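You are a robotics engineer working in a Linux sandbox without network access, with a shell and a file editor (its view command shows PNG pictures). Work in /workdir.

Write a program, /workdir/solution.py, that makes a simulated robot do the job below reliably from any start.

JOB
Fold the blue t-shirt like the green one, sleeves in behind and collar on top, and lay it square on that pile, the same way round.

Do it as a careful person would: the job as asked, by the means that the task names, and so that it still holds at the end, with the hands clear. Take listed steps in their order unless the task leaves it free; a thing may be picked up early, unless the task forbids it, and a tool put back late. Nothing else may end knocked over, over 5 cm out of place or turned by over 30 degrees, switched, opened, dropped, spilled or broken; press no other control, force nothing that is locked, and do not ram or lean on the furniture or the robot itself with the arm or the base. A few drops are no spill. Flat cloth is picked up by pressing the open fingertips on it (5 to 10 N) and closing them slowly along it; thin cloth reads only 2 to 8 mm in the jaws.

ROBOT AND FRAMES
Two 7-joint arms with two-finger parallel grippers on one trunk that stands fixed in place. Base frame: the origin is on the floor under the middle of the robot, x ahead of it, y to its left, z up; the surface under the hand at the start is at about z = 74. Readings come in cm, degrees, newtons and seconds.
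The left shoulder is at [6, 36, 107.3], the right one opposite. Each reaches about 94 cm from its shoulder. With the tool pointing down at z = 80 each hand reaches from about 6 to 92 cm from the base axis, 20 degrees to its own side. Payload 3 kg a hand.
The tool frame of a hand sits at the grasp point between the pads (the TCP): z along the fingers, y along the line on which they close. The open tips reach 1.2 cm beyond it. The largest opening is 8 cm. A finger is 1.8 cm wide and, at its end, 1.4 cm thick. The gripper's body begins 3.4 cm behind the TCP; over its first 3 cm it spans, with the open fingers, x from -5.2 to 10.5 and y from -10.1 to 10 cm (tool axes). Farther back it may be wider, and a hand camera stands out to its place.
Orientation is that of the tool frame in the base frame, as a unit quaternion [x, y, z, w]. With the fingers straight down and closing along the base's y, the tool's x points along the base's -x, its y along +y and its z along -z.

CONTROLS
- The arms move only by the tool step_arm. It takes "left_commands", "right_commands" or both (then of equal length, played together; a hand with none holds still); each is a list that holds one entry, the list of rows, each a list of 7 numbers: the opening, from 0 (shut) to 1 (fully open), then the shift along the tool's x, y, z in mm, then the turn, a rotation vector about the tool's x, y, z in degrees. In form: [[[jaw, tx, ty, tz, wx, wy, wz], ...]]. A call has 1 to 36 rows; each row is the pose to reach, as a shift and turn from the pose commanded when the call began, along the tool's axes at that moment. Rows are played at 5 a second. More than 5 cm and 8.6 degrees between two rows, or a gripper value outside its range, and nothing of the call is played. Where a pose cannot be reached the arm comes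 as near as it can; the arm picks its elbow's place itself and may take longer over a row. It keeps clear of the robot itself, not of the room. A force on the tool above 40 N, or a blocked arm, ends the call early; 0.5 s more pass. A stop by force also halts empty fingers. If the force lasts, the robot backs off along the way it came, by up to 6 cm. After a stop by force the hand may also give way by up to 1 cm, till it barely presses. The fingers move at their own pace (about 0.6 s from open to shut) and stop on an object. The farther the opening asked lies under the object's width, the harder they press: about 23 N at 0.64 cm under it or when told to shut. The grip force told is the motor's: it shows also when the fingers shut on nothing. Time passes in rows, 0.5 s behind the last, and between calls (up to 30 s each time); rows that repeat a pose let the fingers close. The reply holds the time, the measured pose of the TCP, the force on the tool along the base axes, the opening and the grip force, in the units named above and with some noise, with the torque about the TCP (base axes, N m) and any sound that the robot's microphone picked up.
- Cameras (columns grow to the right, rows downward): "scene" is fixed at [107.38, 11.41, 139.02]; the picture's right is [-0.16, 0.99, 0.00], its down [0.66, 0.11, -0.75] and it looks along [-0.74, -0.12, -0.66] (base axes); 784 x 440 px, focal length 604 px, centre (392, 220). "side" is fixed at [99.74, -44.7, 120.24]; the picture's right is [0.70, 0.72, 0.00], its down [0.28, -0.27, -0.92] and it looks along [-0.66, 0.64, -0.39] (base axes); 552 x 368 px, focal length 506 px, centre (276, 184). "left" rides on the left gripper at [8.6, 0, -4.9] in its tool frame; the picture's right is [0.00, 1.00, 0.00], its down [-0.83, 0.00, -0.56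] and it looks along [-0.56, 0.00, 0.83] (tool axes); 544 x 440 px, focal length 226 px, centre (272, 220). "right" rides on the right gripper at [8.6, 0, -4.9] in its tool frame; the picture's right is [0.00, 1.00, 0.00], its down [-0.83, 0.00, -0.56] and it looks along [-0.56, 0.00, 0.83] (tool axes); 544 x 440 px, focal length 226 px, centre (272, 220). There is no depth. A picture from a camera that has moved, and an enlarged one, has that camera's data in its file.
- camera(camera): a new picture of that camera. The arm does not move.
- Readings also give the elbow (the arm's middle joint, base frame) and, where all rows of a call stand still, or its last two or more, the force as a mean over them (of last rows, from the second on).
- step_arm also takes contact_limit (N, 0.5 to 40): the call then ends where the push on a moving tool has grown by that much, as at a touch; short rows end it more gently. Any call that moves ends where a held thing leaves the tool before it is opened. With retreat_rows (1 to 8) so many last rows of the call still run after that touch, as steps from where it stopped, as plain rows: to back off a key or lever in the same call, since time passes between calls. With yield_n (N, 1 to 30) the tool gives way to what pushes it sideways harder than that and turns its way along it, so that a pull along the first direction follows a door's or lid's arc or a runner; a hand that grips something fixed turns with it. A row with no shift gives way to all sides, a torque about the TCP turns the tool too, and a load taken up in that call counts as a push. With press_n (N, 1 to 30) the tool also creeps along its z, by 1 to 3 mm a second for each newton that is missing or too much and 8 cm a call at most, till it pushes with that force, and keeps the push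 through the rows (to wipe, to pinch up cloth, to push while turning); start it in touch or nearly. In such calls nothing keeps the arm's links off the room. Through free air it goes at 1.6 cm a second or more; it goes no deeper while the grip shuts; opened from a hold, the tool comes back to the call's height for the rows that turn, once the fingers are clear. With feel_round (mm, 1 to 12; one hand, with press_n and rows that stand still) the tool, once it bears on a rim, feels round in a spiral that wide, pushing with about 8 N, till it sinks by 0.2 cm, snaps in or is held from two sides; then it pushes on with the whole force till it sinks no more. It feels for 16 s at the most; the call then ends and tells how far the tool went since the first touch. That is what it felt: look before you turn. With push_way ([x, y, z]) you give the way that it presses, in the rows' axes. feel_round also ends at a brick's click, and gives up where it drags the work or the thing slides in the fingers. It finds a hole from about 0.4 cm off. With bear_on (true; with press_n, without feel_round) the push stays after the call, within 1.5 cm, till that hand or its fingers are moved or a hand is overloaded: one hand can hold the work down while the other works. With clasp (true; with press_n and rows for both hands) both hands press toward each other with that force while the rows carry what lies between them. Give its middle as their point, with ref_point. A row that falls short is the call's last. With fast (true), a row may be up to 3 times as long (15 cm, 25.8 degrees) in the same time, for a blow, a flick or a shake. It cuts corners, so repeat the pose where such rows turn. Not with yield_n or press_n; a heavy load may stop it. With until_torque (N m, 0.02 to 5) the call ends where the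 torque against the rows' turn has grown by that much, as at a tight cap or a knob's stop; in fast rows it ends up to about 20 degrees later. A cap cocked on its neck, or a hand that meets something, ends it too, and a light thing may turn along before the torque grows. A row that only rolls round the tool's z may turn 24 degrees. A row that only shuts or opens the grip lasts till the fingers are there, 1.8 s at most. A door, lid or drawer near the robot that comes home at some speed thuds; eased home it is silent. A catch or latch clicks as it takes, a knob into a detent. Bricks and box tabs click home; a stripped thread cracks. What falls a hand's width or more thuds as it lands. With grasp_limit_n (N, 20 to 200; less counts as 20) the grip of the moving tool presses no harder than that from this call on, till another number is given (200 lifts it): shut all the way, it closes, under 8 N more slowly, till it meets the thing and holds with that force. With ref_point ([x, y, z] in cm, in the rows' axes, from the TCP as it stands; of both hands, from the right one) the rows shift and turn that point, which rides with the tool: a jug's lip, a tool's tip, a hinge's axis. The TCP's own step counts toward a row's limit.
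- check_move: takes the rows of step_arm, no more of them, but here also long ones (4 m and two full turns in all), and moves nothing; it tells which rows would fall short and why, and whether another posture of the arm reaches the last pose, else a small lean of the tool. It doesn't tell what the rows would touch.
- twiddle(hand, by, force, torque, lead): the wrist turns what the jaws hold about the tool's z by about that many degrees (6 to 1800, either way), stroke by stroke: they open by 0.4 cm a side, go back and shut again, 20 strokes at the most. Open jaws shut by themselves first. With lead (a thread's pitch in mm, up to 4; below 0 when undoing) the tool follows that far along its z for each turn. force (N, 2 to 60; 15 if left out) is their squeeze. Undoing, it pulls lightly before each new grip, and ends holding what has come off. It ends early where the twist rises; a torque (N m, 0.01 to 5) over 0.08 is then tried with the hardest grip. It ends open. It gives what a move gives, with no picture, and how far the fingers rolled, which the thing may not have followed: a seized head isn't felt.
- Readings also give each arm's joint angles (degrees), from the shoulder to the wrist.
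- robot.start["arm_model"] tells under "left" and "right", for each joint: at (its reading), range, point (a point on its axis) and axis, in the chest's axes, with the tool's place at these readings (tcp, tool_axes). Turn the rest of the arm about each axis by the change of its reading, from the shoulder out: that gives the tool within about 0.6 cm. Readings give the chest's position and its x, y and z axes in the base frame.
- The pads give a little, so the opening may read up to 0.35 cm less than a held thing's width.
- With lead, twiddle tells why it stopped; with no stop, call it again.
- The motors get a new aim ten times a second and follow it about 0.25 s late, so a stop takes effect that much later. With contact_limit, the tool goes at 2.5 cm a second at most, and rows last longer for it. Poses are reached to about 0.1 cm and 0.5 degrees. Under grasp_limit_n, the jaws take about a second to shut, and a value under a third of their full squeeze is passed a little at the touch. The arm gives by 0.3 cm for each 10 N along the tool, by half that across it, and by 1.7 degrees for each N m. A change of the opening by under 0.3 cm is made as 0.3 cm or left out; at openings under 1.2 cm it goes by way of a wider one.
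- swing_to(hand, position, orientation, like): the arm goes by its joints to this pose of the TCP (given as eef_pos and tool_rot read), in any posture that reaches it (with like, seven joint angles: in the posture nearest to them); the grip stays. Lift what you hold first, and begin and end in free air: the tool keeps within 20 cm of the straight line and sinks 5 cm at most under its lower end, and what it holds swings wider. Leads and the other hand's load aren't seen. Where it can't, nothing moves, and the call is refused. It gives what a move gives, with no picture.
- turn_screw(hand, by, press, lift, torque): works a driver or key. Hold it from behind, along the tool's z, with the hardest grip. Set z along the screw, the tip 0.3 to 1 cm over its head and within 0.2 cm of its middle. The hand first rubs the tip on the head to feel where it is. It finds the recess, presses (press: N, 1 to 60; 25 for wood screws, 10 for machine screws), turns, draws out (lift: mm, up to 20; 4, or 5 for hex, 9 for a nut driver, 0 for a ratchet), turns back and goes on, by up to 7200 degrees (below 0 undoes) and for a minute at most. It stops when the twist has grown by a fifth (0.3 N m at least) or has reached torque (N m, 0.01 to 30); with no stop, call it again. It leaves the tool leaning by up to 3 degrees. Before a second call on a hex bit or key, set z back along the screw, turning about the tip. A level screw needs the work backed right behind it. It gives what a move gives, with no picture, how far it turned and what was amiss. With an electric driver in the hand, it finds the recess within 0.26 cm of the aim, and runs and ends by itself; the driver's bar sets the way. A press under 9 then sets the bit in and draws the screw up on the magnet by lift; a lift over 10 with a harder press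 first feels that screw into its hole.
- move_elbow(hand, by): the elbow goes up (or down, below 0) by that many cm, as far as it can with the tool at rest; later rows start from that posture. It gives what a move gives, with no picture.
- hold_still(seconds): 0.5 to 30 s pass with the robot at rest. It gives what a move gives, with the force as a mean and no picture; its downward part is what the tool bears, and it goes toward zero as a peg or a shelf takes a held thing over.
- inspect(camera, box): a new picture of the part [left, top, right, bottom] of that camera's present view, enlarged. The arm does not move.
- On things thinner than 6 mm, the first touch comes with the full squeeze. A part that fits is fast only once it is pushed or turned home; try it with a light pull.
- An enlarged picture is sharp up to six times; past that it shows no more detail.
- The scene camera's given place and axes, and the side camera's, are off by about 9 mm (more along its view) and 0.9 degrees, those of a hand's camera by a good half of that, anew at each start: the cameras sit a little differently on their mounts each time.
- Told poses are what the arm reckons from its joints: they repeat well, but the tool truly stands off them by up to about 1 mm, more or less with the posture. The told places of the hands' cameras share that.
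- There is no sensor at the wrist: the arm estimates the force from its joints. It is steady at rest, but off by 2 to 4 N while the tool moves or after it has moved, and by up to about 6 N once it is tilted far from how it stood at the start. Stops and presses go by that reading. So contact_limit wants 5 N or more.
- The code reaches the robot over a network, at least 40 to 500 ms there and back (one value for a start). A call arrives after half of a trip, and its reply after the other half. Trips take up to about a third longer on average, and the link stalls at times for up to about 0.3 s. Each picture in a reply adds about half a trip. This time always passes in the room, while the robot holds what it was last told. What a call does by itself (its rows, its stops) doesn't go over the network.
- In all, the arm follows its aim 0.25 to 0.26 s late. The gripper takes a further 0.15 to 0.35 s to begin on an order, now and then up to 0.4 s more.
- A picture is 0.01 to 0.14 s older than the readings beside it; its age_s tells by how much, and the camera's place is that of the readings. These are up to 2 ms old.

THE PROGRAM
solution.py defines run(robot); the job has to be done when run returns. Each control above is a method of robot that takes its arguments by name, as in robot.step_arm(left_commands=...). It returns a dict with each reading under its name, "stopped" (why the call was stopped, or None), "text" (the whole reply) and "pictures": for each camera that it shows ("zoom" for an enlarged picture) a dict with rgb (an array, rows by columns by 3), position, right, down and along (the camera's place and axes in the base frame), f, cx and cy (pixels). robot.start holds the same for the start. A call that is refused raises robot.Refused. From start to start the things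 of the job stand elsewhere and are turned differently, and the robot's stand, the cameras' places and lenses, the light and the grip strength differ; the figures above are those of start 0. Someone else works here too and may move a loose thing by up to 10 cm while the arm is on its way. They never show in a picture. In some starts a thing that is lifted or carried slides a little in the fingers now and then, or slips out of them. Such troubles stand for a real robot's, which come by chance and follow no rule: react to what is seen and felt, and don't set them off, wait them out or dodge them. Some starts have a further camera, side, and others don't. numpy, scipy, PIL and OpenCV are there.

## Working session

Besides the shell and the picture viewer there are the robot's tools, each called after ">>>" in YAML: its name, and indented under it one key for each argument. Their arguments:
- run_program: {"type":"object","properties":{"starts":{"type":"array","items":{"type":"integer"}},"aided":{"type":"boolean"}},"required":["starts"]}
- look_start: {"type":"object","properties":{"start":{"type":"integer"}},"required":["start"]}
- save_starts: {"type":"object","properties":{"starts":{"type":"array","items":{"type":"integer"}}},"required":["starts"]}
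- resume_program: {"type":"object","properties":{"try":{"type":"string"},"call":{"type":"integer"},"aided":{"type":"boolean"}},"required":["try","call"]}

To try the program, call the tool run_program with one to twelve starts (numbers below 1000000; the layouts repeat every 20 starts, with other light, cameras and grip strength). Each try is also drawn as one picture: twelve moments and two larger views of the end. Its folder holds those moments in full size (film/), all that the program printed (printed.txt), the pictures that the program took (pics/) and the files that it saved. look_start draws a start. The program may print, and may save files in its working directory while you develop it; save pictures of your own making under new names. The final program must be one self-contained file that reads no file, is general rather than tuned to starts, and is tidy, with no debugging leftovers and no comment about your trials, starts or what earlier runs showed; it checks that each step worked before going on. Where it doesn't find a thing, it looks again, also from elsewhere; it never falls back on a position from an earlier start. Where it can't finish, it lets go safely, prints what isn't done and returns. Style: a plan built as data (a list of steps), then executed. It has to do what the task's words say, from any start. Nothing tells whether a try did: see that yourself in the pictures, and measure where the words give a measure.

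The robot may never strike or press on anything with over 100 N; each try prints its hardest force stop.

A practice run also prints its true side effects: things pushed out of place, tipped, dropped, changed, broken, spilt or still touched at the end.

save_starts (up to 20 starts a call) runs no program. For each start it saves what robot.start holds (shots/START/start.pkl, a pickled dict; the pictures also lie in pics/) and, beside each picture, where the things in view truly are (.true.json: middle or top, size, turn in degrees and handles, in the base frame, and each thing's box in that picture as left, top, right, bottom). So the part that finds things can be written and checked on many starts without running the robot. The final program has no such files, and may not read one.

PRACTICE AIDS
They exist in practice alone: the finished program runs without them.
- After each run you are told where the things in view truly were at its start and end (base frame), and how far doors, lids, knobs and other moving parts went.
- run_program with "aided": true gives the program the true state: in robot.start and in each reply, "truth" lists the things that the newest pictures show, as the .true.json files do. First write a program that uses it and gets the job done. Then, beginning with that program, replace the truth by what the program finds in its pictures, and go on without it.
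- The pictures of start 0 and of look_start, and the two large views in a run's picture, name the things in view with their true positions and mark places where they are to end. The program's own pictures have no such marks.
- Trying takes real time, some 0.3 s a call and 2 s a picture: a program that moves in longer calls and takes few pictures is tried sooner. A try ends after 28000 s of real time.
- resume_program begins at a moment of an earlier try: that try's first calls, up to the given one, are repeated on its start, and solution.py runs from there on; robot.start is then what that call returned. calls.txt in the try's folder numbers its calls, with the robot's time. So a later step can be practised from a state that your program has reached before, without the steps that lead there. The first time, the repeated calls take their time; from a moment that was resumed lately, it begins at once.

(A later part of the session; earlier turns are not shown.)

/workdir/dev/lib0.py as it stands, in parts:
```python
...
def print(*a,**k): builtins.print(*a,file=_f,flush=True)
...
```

View /workdir/tmp/v.jpg

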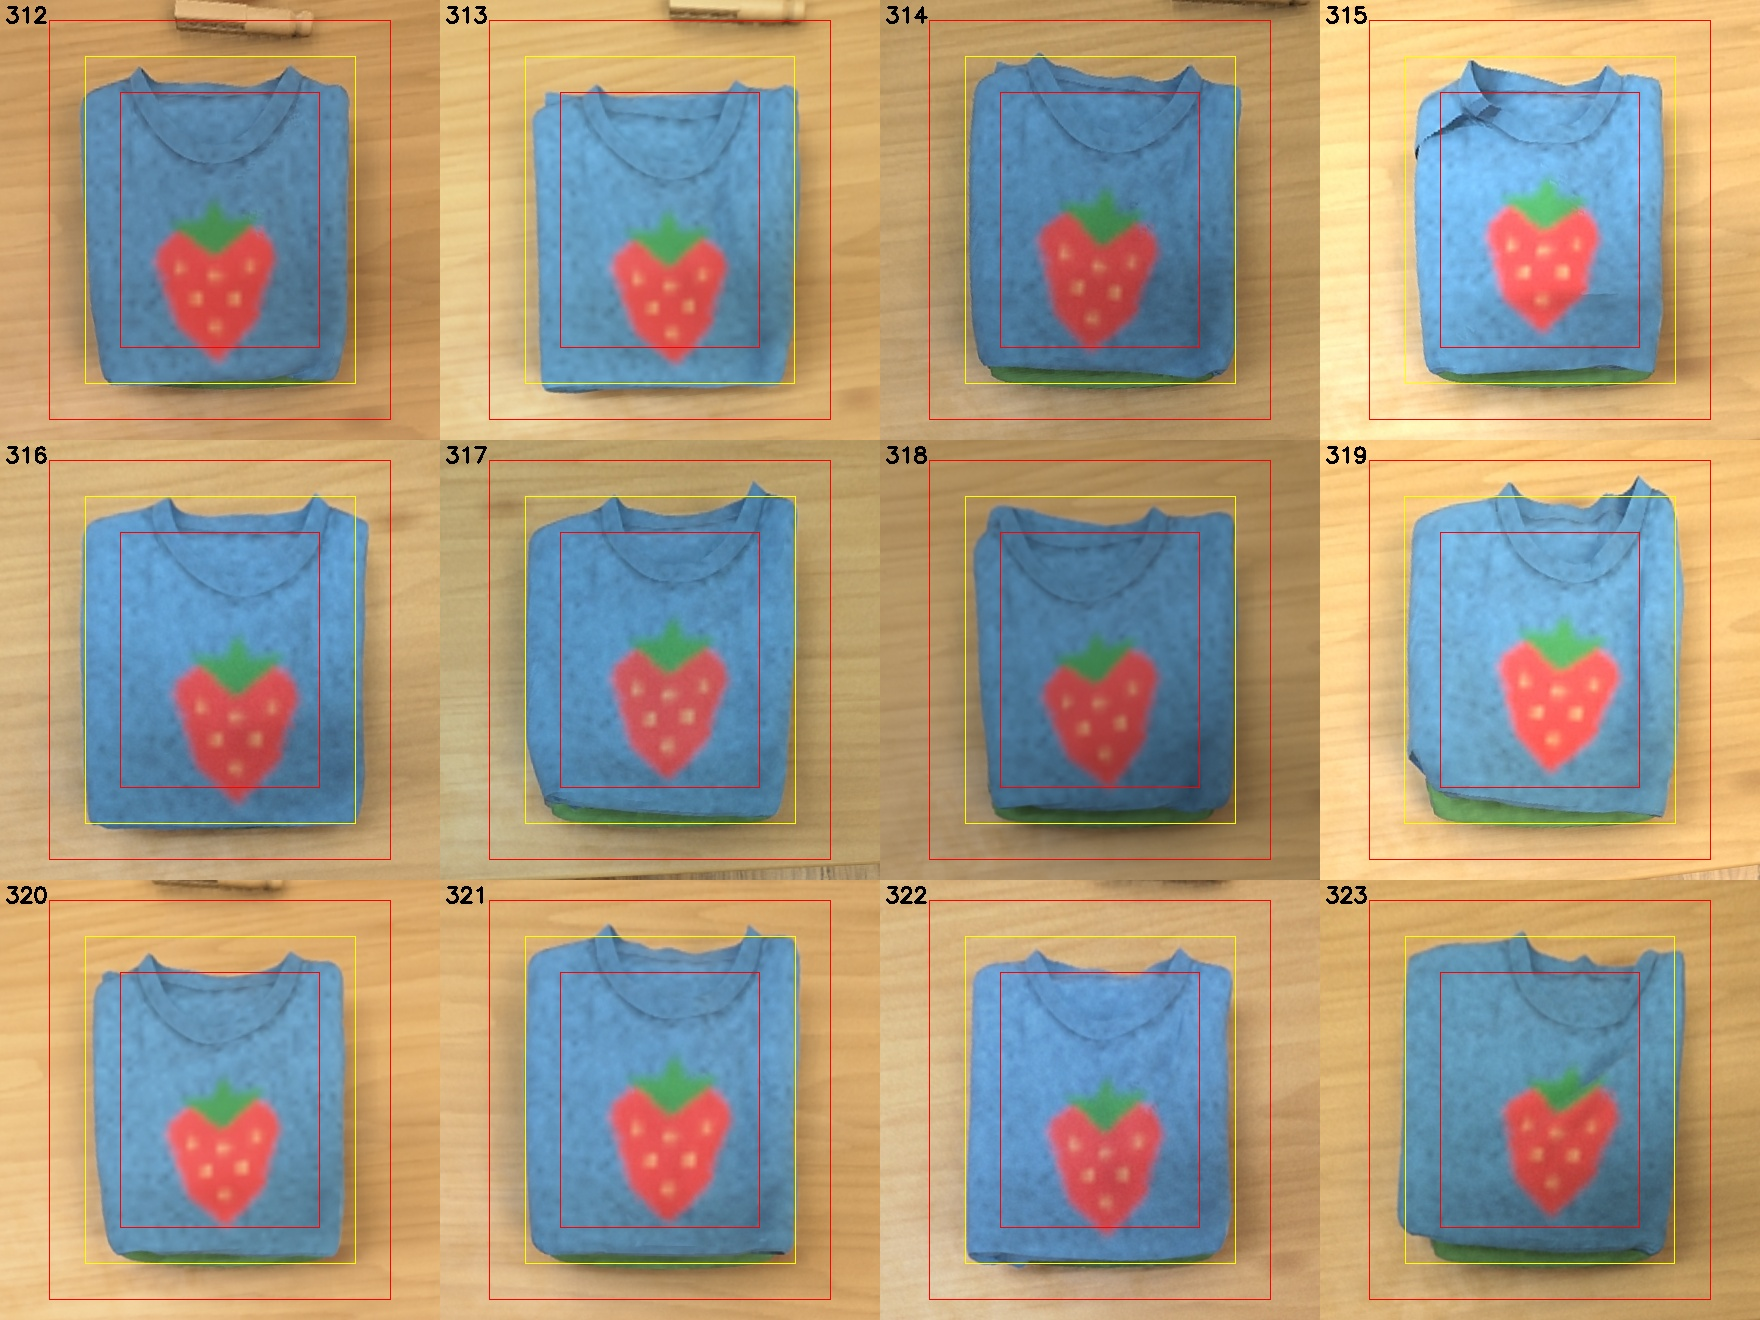

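```bash
cd /workdir && head -c 1500 runs/047_start320/calls.txt; echo; for r in runs/047_start*; do echo $r $(wc -l < $r/calls.txt) $(grep -ci "thud\|stopped\|left the\|slip\|refus" $r/calls.txt); done; grep -ih "thud\|stopped\|left the\|slip\|refus" runs/047_start*/calls.txt | cut -c1-220 | head -30; ls runs/047_start320/film
```

```text
1 1.4 s swing_to
2 1.7 s camera
3 3.5 s swing_to
4 3.8 s camera
5 8.1 s swing_to
6 10.0 s swing_to
7 10.3 s inspect
8 13.7 s swing_to
9 16.4 s swing_to
10 17.8 s step_arm
11 18.9 s step_arm
12 26.8 s step_arm
13 28.1 s step_arm
14 32.4 s step_arm
15 36.8 s step_arm
16 39.7 s swing_to
17 40.0 s inspect
18 42.6 s step_arm
19 45.3 s swing_to
20 47.6 s swing_to
21 49.1 s step_arm
22 50.4 s step_arm
23 54.4 s step_arm
24 55.9 s step_arm
25 59.6 s step_arm
26 64.2 s step_arm
27 67.1 s swing_to
28 67.4 s inspect
29 70.3 s step_arm
30 73.2 s swing_to
31 75.9 s swing_to
32 77.8 s step_arm
33 79.2 s step_arm
34 87.1 s step_arm
35 88.3 s step_arm
36 90.8 s step_arm
37 93.7 s swing_to
38 96.8 s swing_to
39 97.2 s inspect
40 99.0 s swing_to
41 99.3 s inspect
42 103.1 s swing_to
43 106.3 s swing_to
44 107.7 s step_arm
45 108.9 s step_arm
46 116.8 s step_arm
47 117.9 s step_arm
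48 122.4 s step_arm
49 126.8 s step_arm
50 129.7 s swing_to
51 129.9 s inspect
52 132.0 s swing_to
53 133.4 s step_arm
54 134.6 s step_arm
55 142.7 s step_arm
56 144.4 s step_arm
57 147.4 s step_arm
58 153.4 s step_arm
59 156.4 s step_arm
60 160.3 s swing_to
61 163.2 s swing_to
62 164.7 s step_arm
63 165.0 s inspect
64 168.0 s swing_to
65 171.7 s swing_to
66 173.6 s step_arm
67 175.6 s step_arm
68 178.3 s step_arm
69 179.7 s step_arm
70 182.8 s step_arm
71 188.7 s step_arm
72 191.6 s step_arm
73 195.0 s swing_to
74 197.0 s swing_to
75 198.7 s step_arm
76 198.9 s inspect
77 201.1 s step_arm
78 202.5 s swing_to
79 204.
runs/047_start312 132 0
runs/047_start313 155 0
runs/047_start314 209 0
runs/047_start315 118 0
runs/047_start316 121 0
runs/047_start317 108 0
runs/047_start318 118 0
runs/047_start319 118 0
runs/047_start320 449 0
runs/047_start321 318 0
runs/047_start322 235 0
runs/047_start323 190 0
00_0s.png
01_40s.png
02_76s.png
03_127s.png
04_183s.png
05_258s.png
06_417s.png
07_585s.png
08_770s.png
09_904s.png
10_1060s.png
11_1209s.png
```

View /workdir/runs/047_start320/film.png

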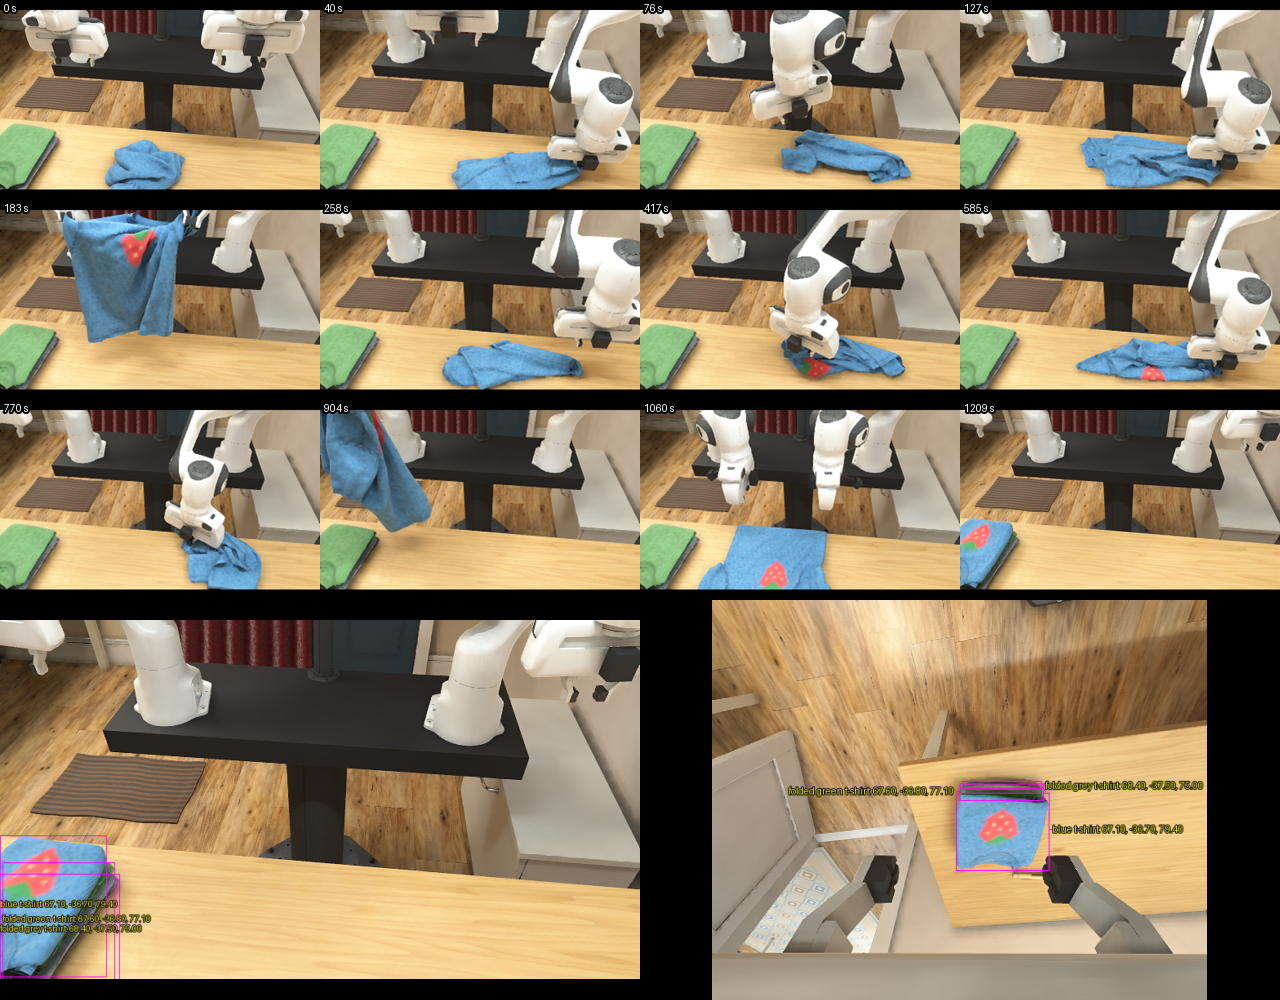

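```bash
cd /workdir && cat > tmp/sheet.py <<'E'
import glob,os,cv2,numpy as np,sys
run=sys.argv[1]; out=sys.argv[2]
fs=sorted(glob.glob(run+'/pics/*zoom.png'),key=lambda f:int(os.path.basename(f).split('_')[0]))
times=[l.split()[1] for l in open(run+'/calls.txt') if 'inspect' in l]
ims=[]
for f,t in zip(fs,times):
    im=cv2.imread(f); im=cv2.resize(im,(240,194)); cv2.putText(im,t,(3,16),0,0.55,(0,0,0),2); ims.append(im)
while len(ims)%8: ims.append(ims[0]*0)
cv2.imwrite(out,np.vstack([np.hstack(ims[i:i+8]) for i in range(0,len(ims),8)]))
print(len(fs),len(times))
E
python tmp/sheet.py runs/047_start320 tmp/v.jpg; python tmp/sheet.py runs/047_start321 tmp/v2.jpg
```

```text
51 51
35 35
```

View /workdir/tmp/v.jpg

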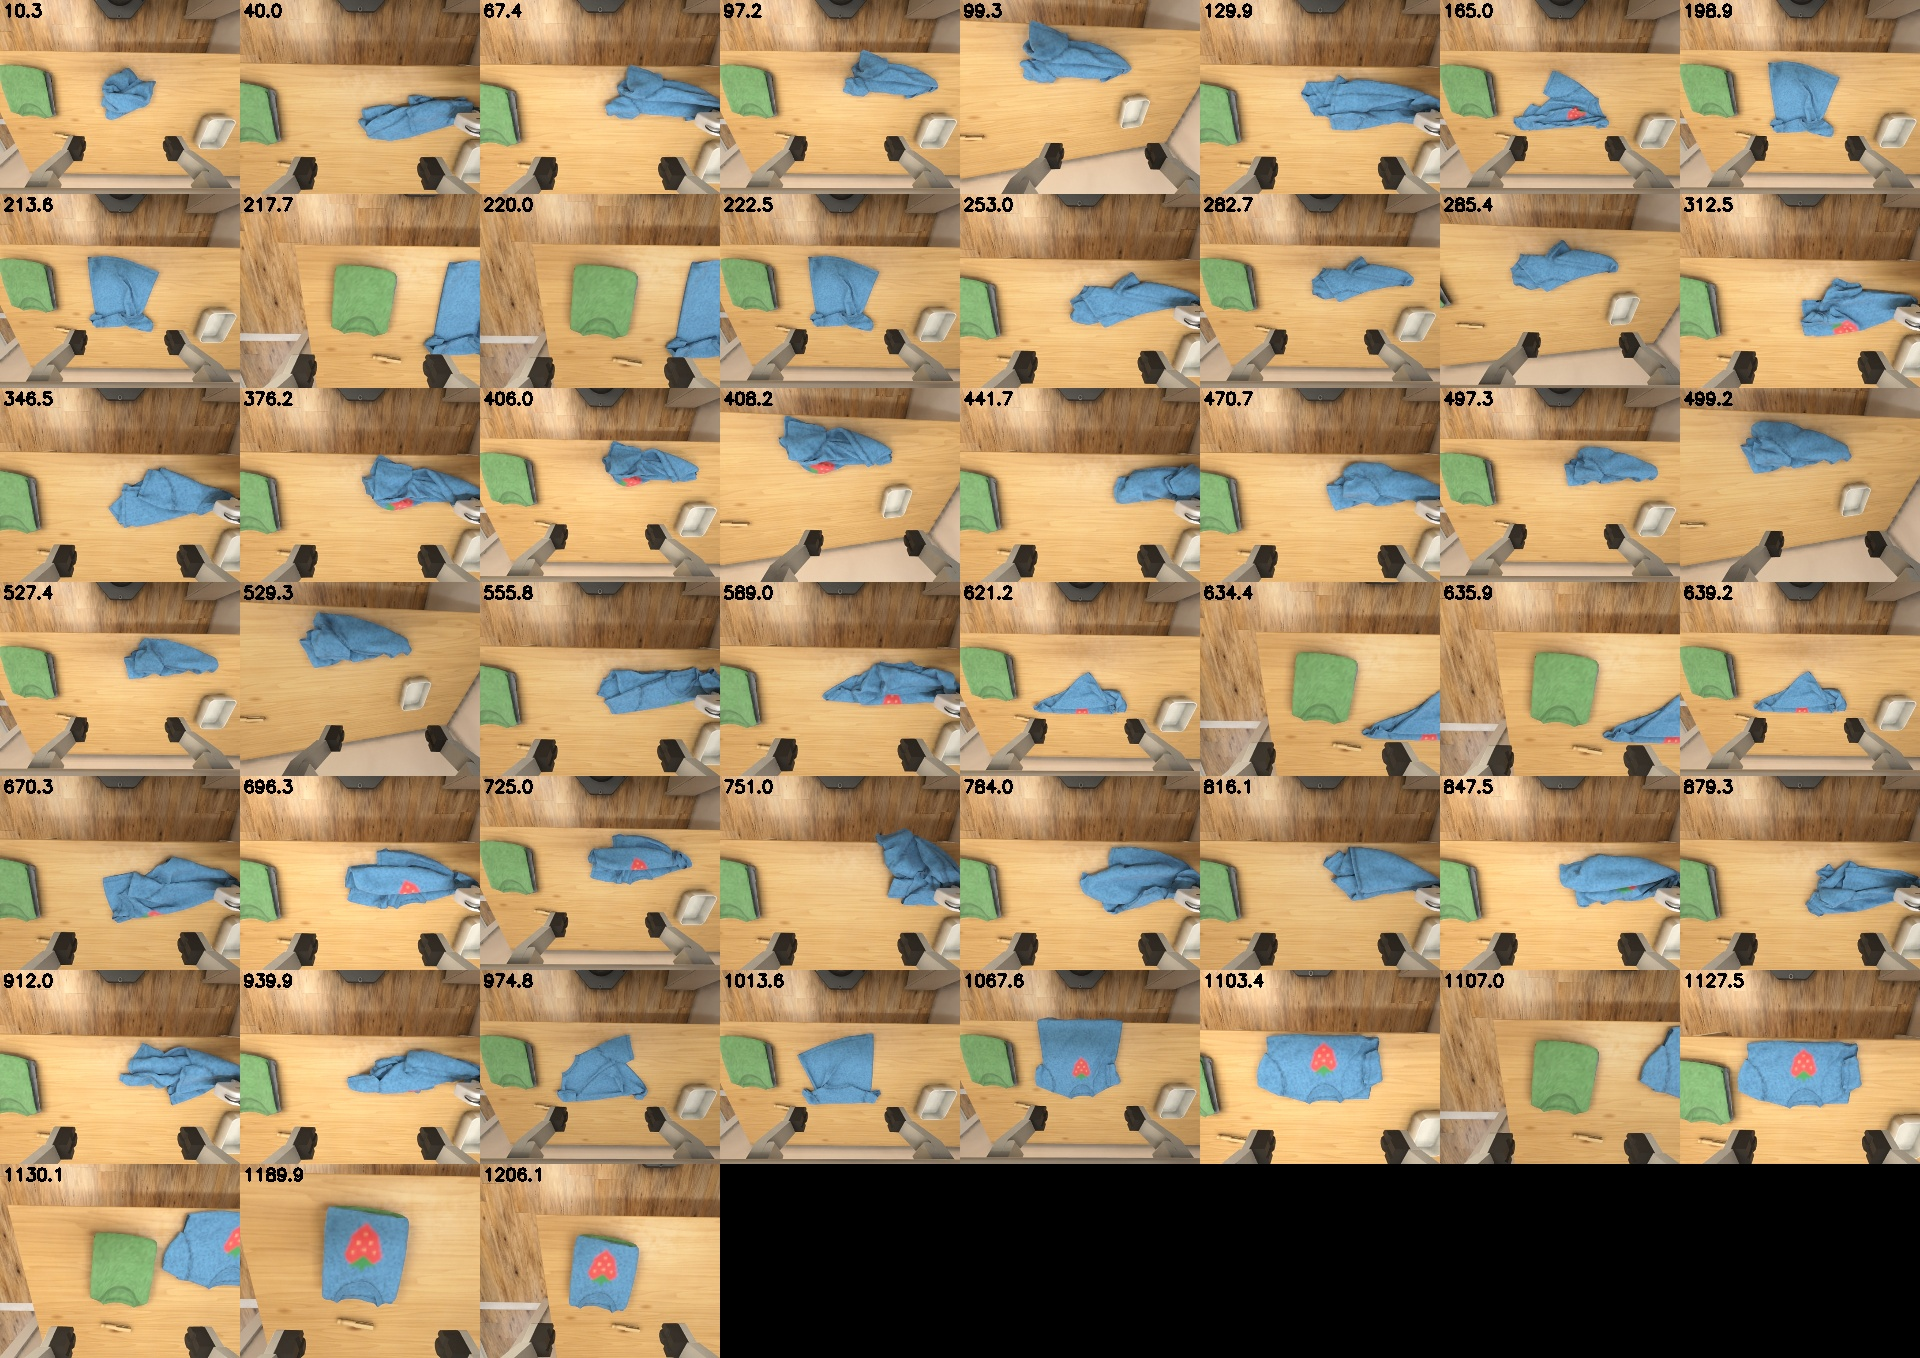

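View /workdir/tmp/v2.jpg

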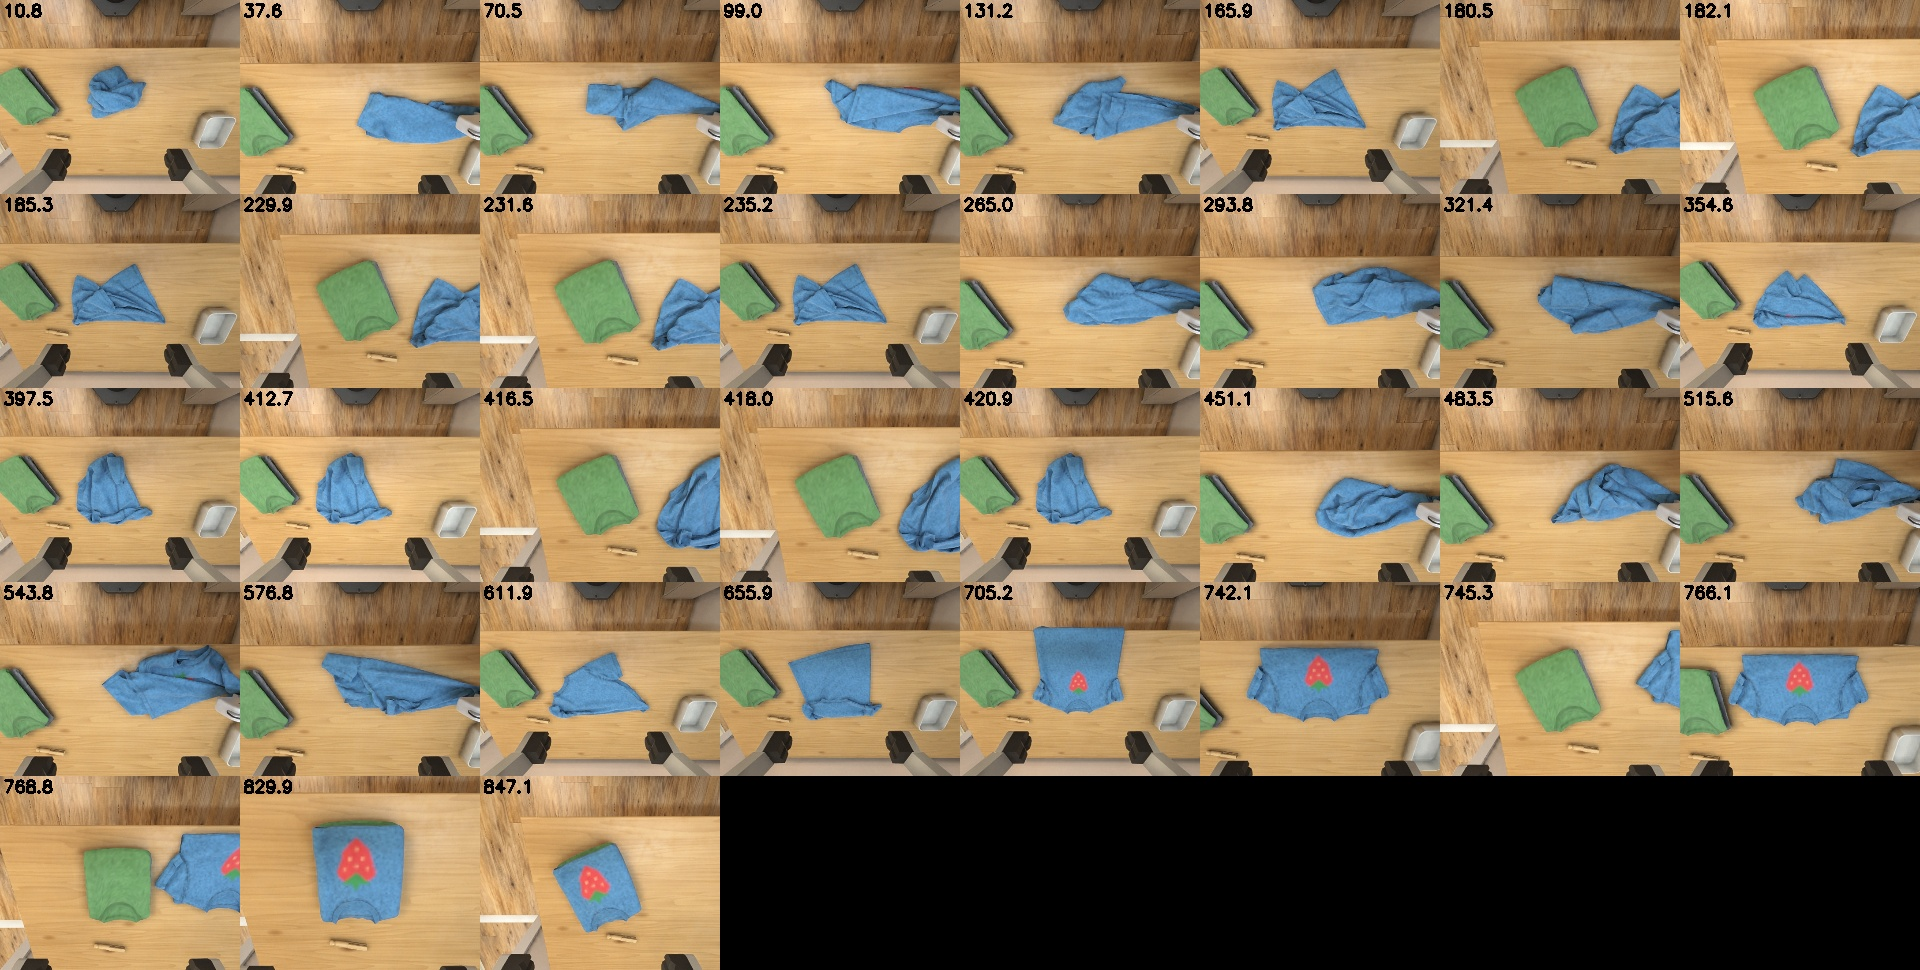

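```bash
cd /workdir && for n in 313 314 322 323; do python tmp/sheet.py runs/047_start$n tmp/s$n.jpg; done; python - <<'E'
import cv2,numpy as np,glob
cv2.imwrite('tmp/v.jpg',np.vstack([np.pad(cv2.imread(f'tmp/s{n}.jpg'),((0,8),(0,0),(0,0)),constant_values=255) for n in (313,314,322,323)]))
ims=[]
for r in sorted(glob.glob('runs/047_start*')):
    im=cv2.imread(r+'/film.png')[600:]; im=cv2.resize(im,(960,300)); cv2.putText(im,r[-3:],(490,30),0,0.7,(255,255,255),2); ims.append(im)
cv2.imwrite('tmp/v2.jpg',np.vstack([np.hstack(ims[i:i+2]) for i in range(0,12,2)]))
E
cmp solution.py runs/047_start323/solution.py && echo same; grep -n "print(\|open(\|import \|truth\|pickle\|TODO\|debug" solution.py; grep -n "#" solution.py | grep -i "start\b\|trial\|run\b\|tried"; wc -l solution.py
```

```text
16 16
22 22
25 25
21 21
same
5:from collections import namedtuple
6:from contextlib import suppress
8:import cv2
9:import numpy as np
10:from scipy import ndimage, optimize, stats
11:from scipy.spatial.transform import Rotation
1002:def shows_print(job):
1021:        if bench.alongside or shows_print(job):
1374:                print(f"Not done: {step.name} ({failure}).")
1336:LAST_RESTART = 2200  # seconds on the robot's clock
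1378 solution.py
```

View /workdir/tmp/v.jpg

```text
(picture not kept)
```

View /workdir/tmp/v2.jpg

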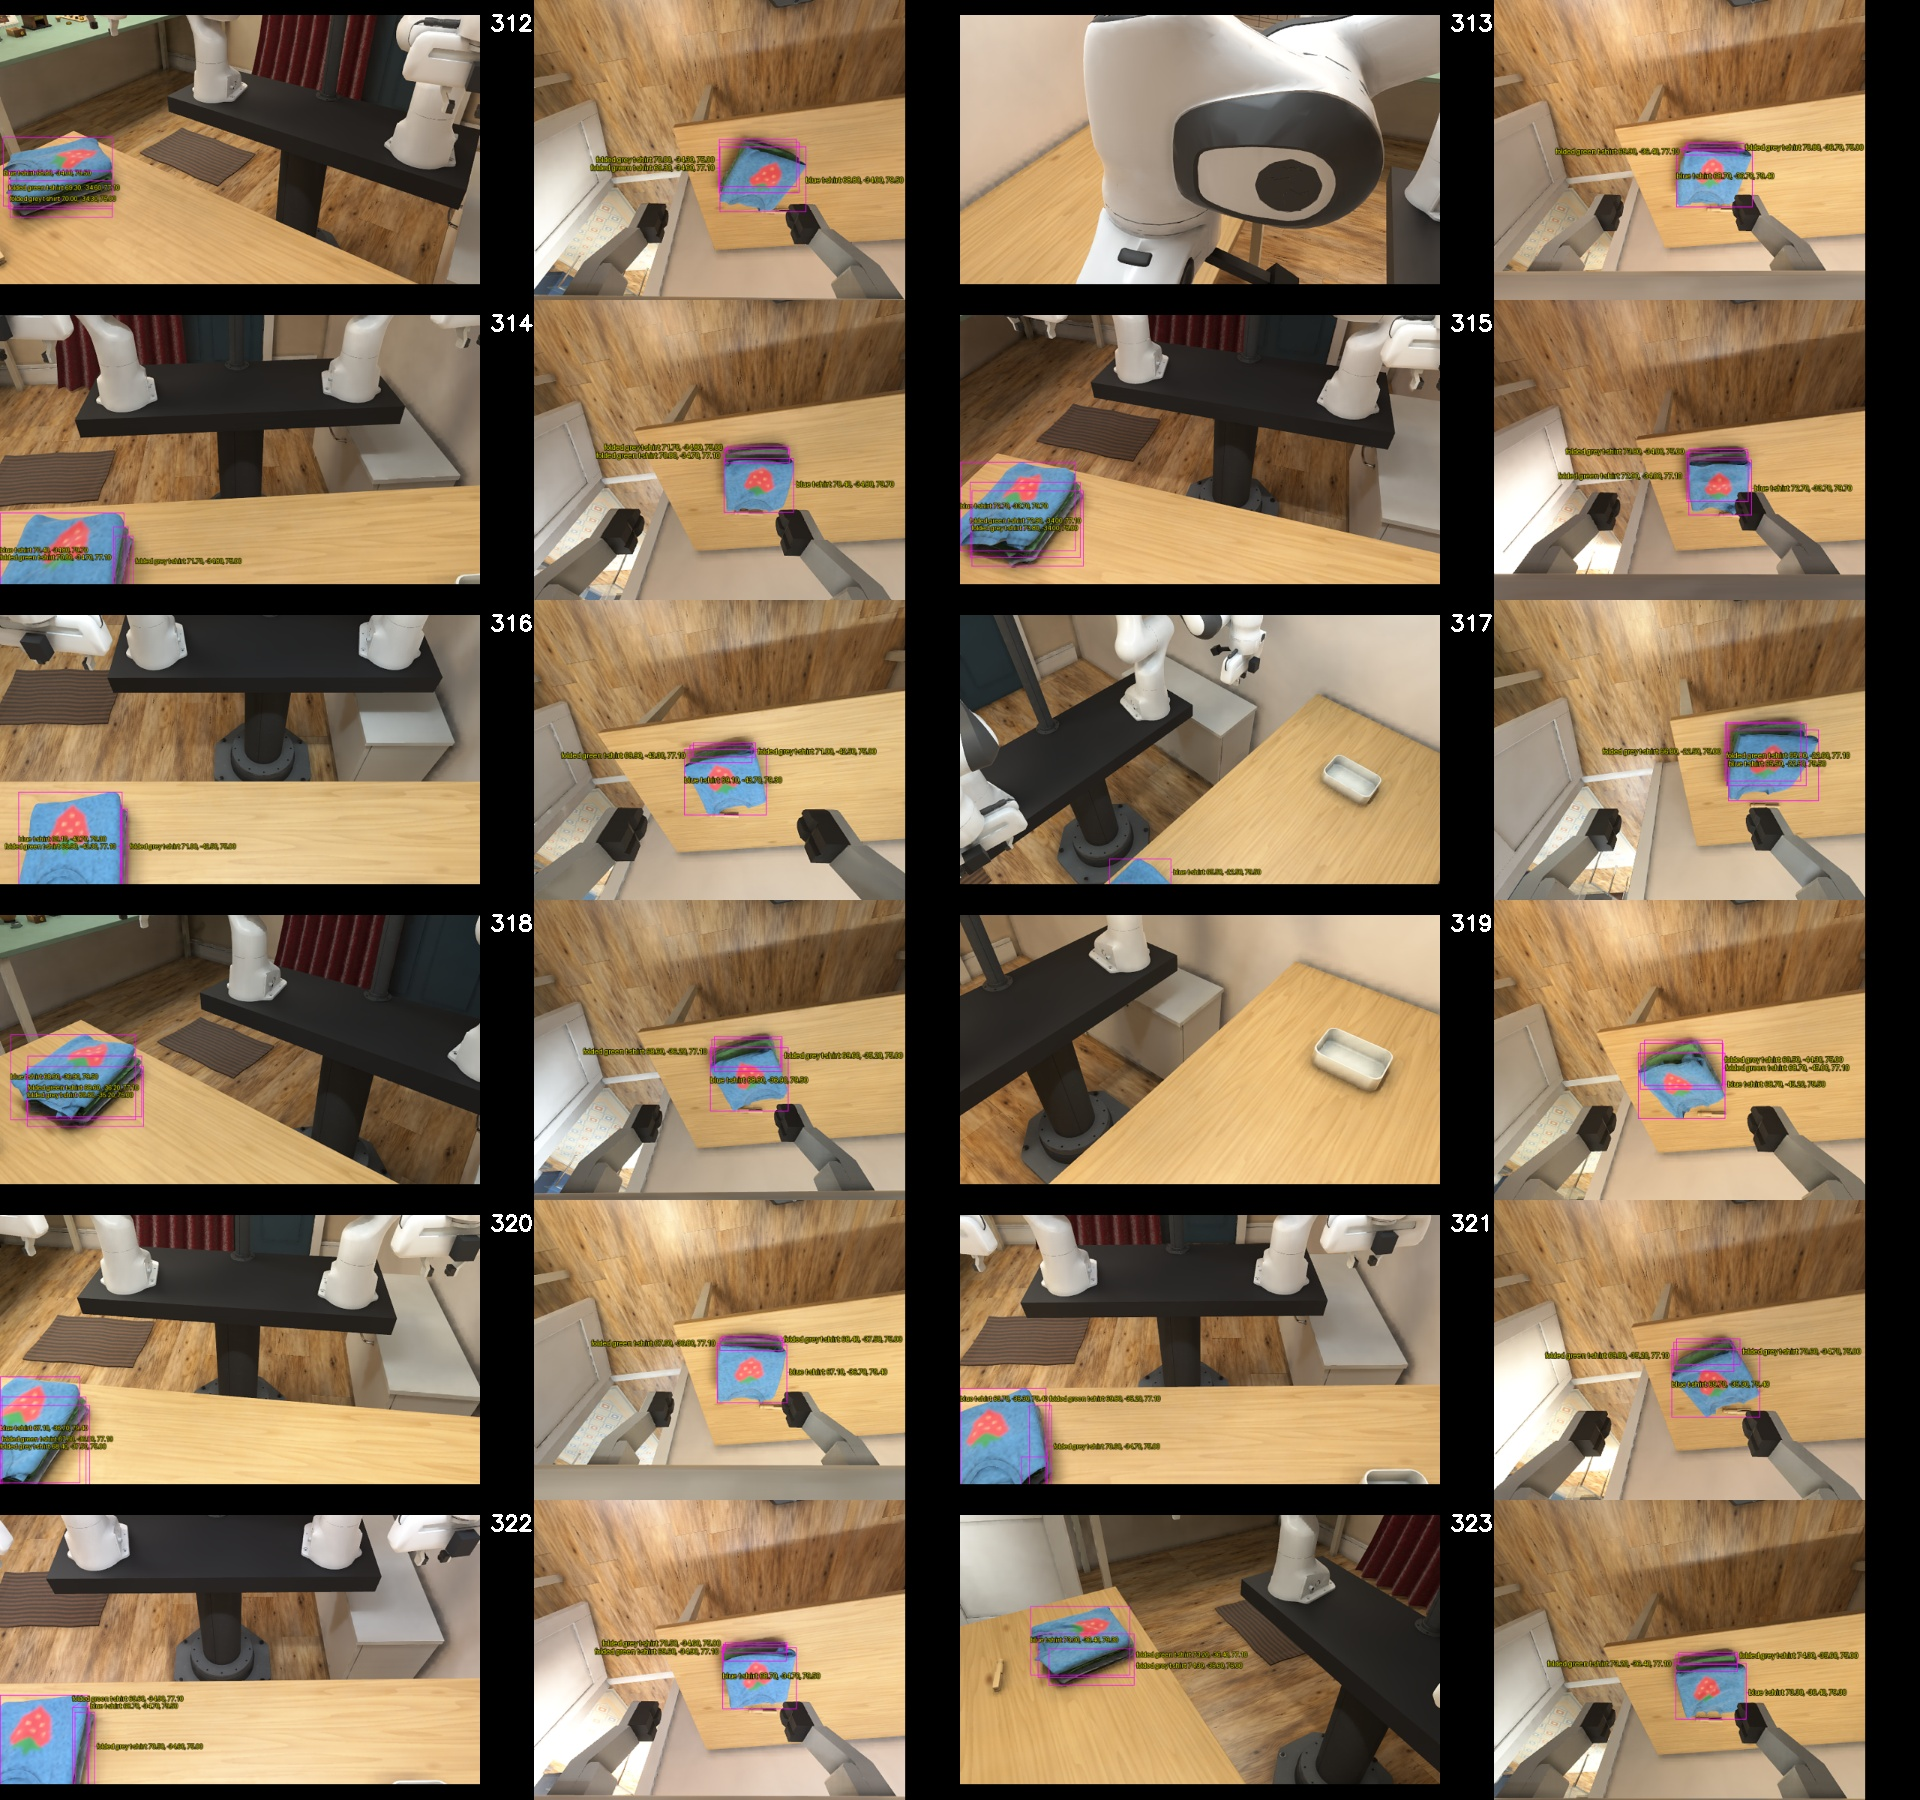

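```bash
cd /workdir && for n in 312 315 316 317 318 319; do python tmp/sheet.py runs/047_start$n tmp/s$n.jpg; done; python - <<'E'
import cv2,numpy as np
cv2.imwrite('tmp/v.jpg',cv2.resize(np.vstack([np.pad(cv2.imread(f'tmp/s{n}.jpg'),((0,8),(0,0),(0,0)),constant_values=255) for n in (312,315,316,317,318,319)]),None,fx=.8,fy=.8))
E
```

```text
13 13
12 12
12 12
12 12
12 12
12 12
```

View /workdir/tmp/v.jpg

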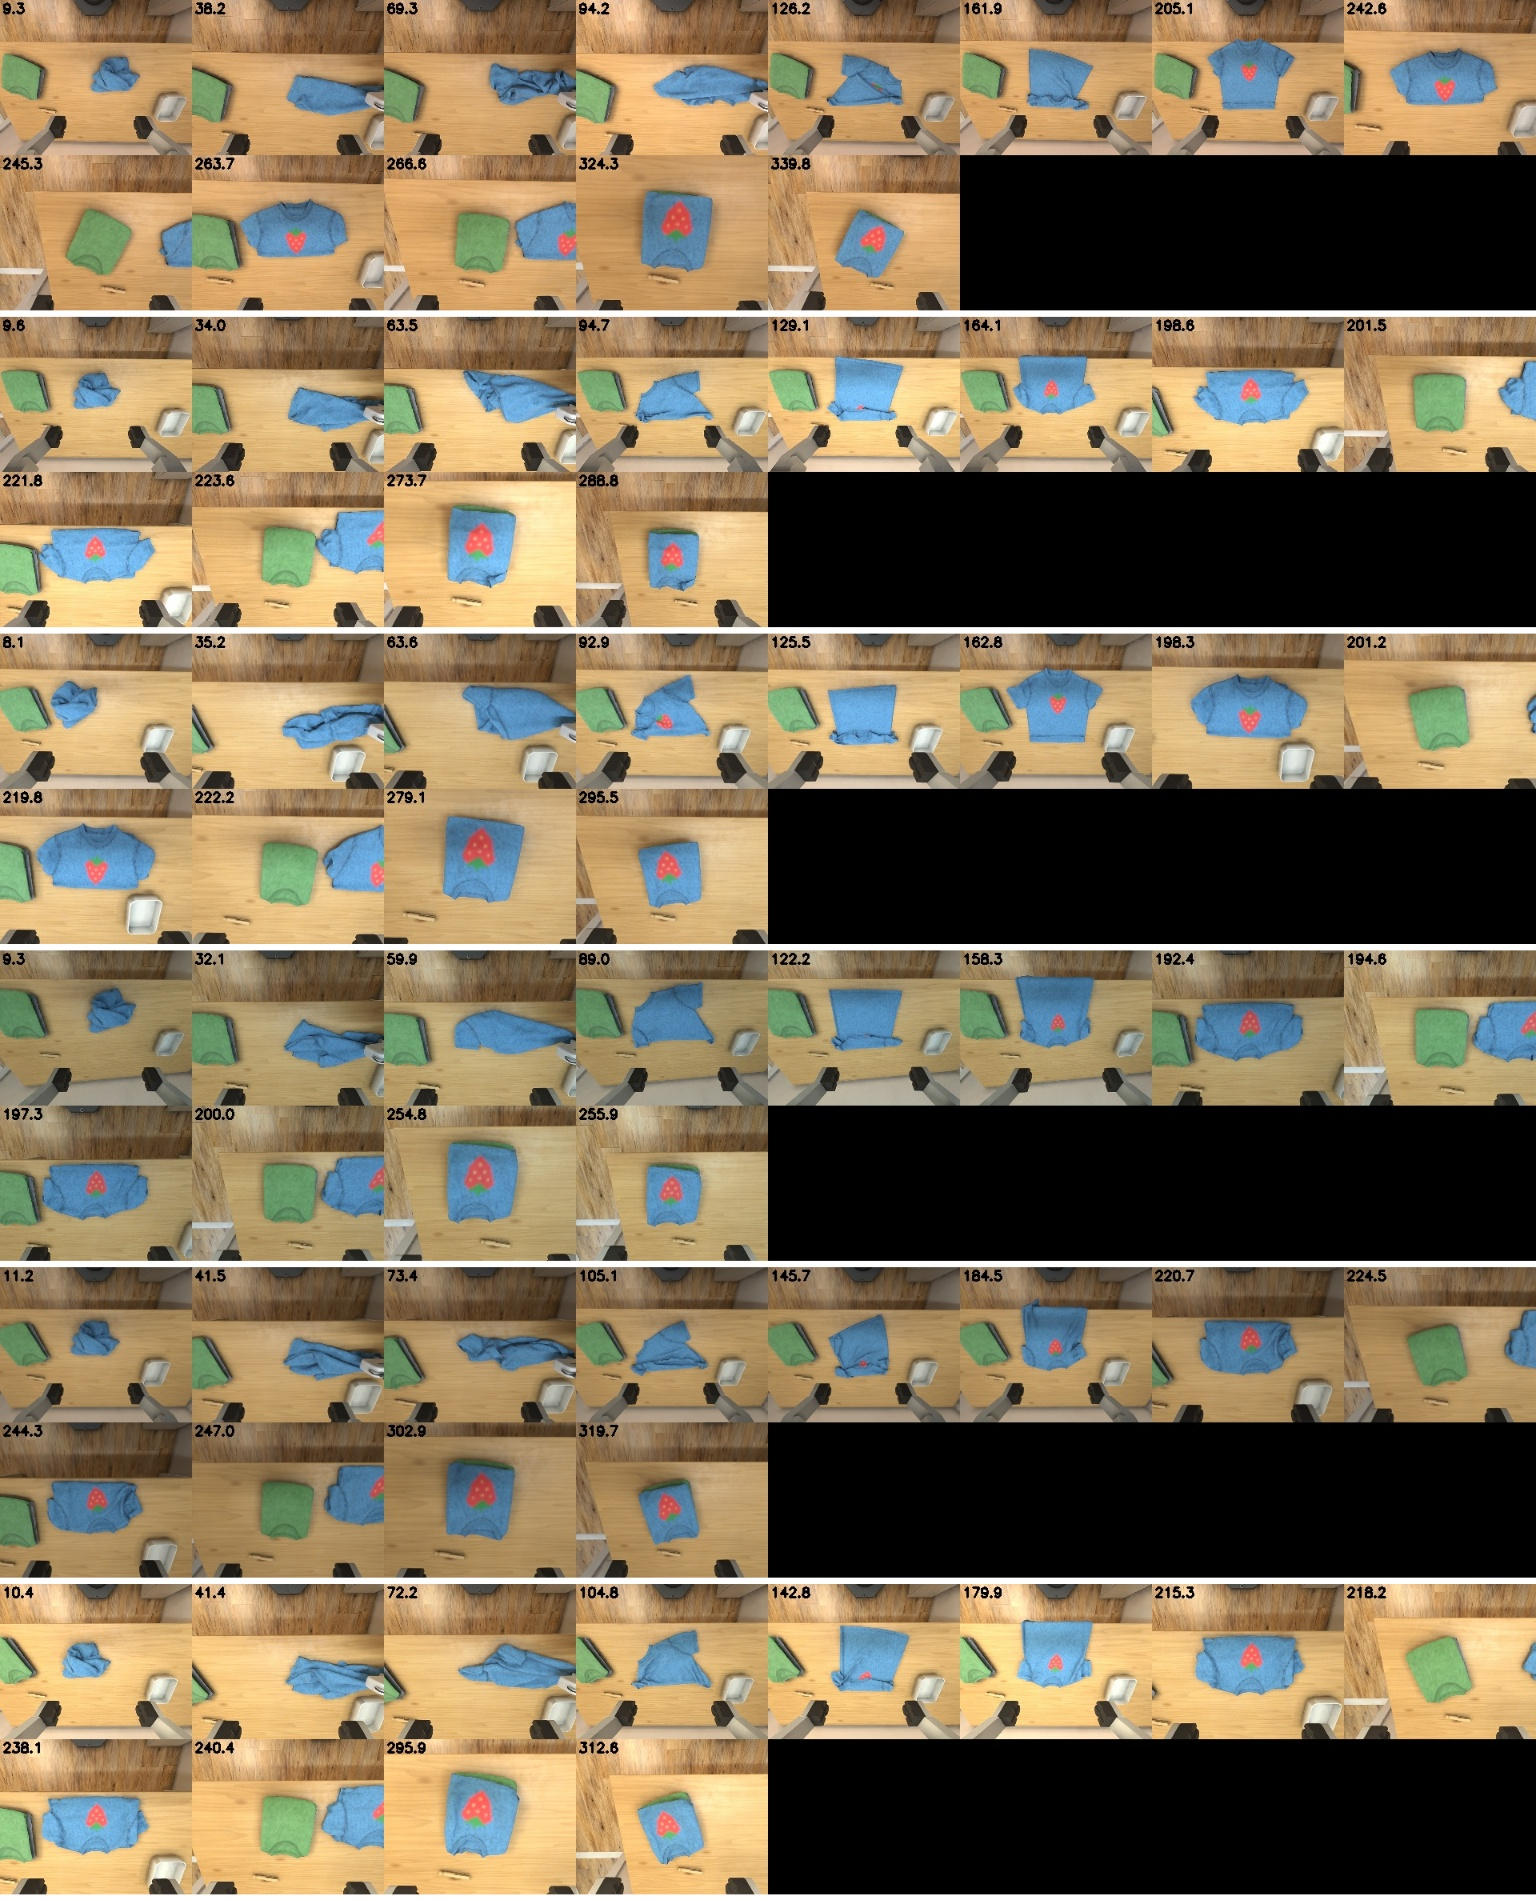

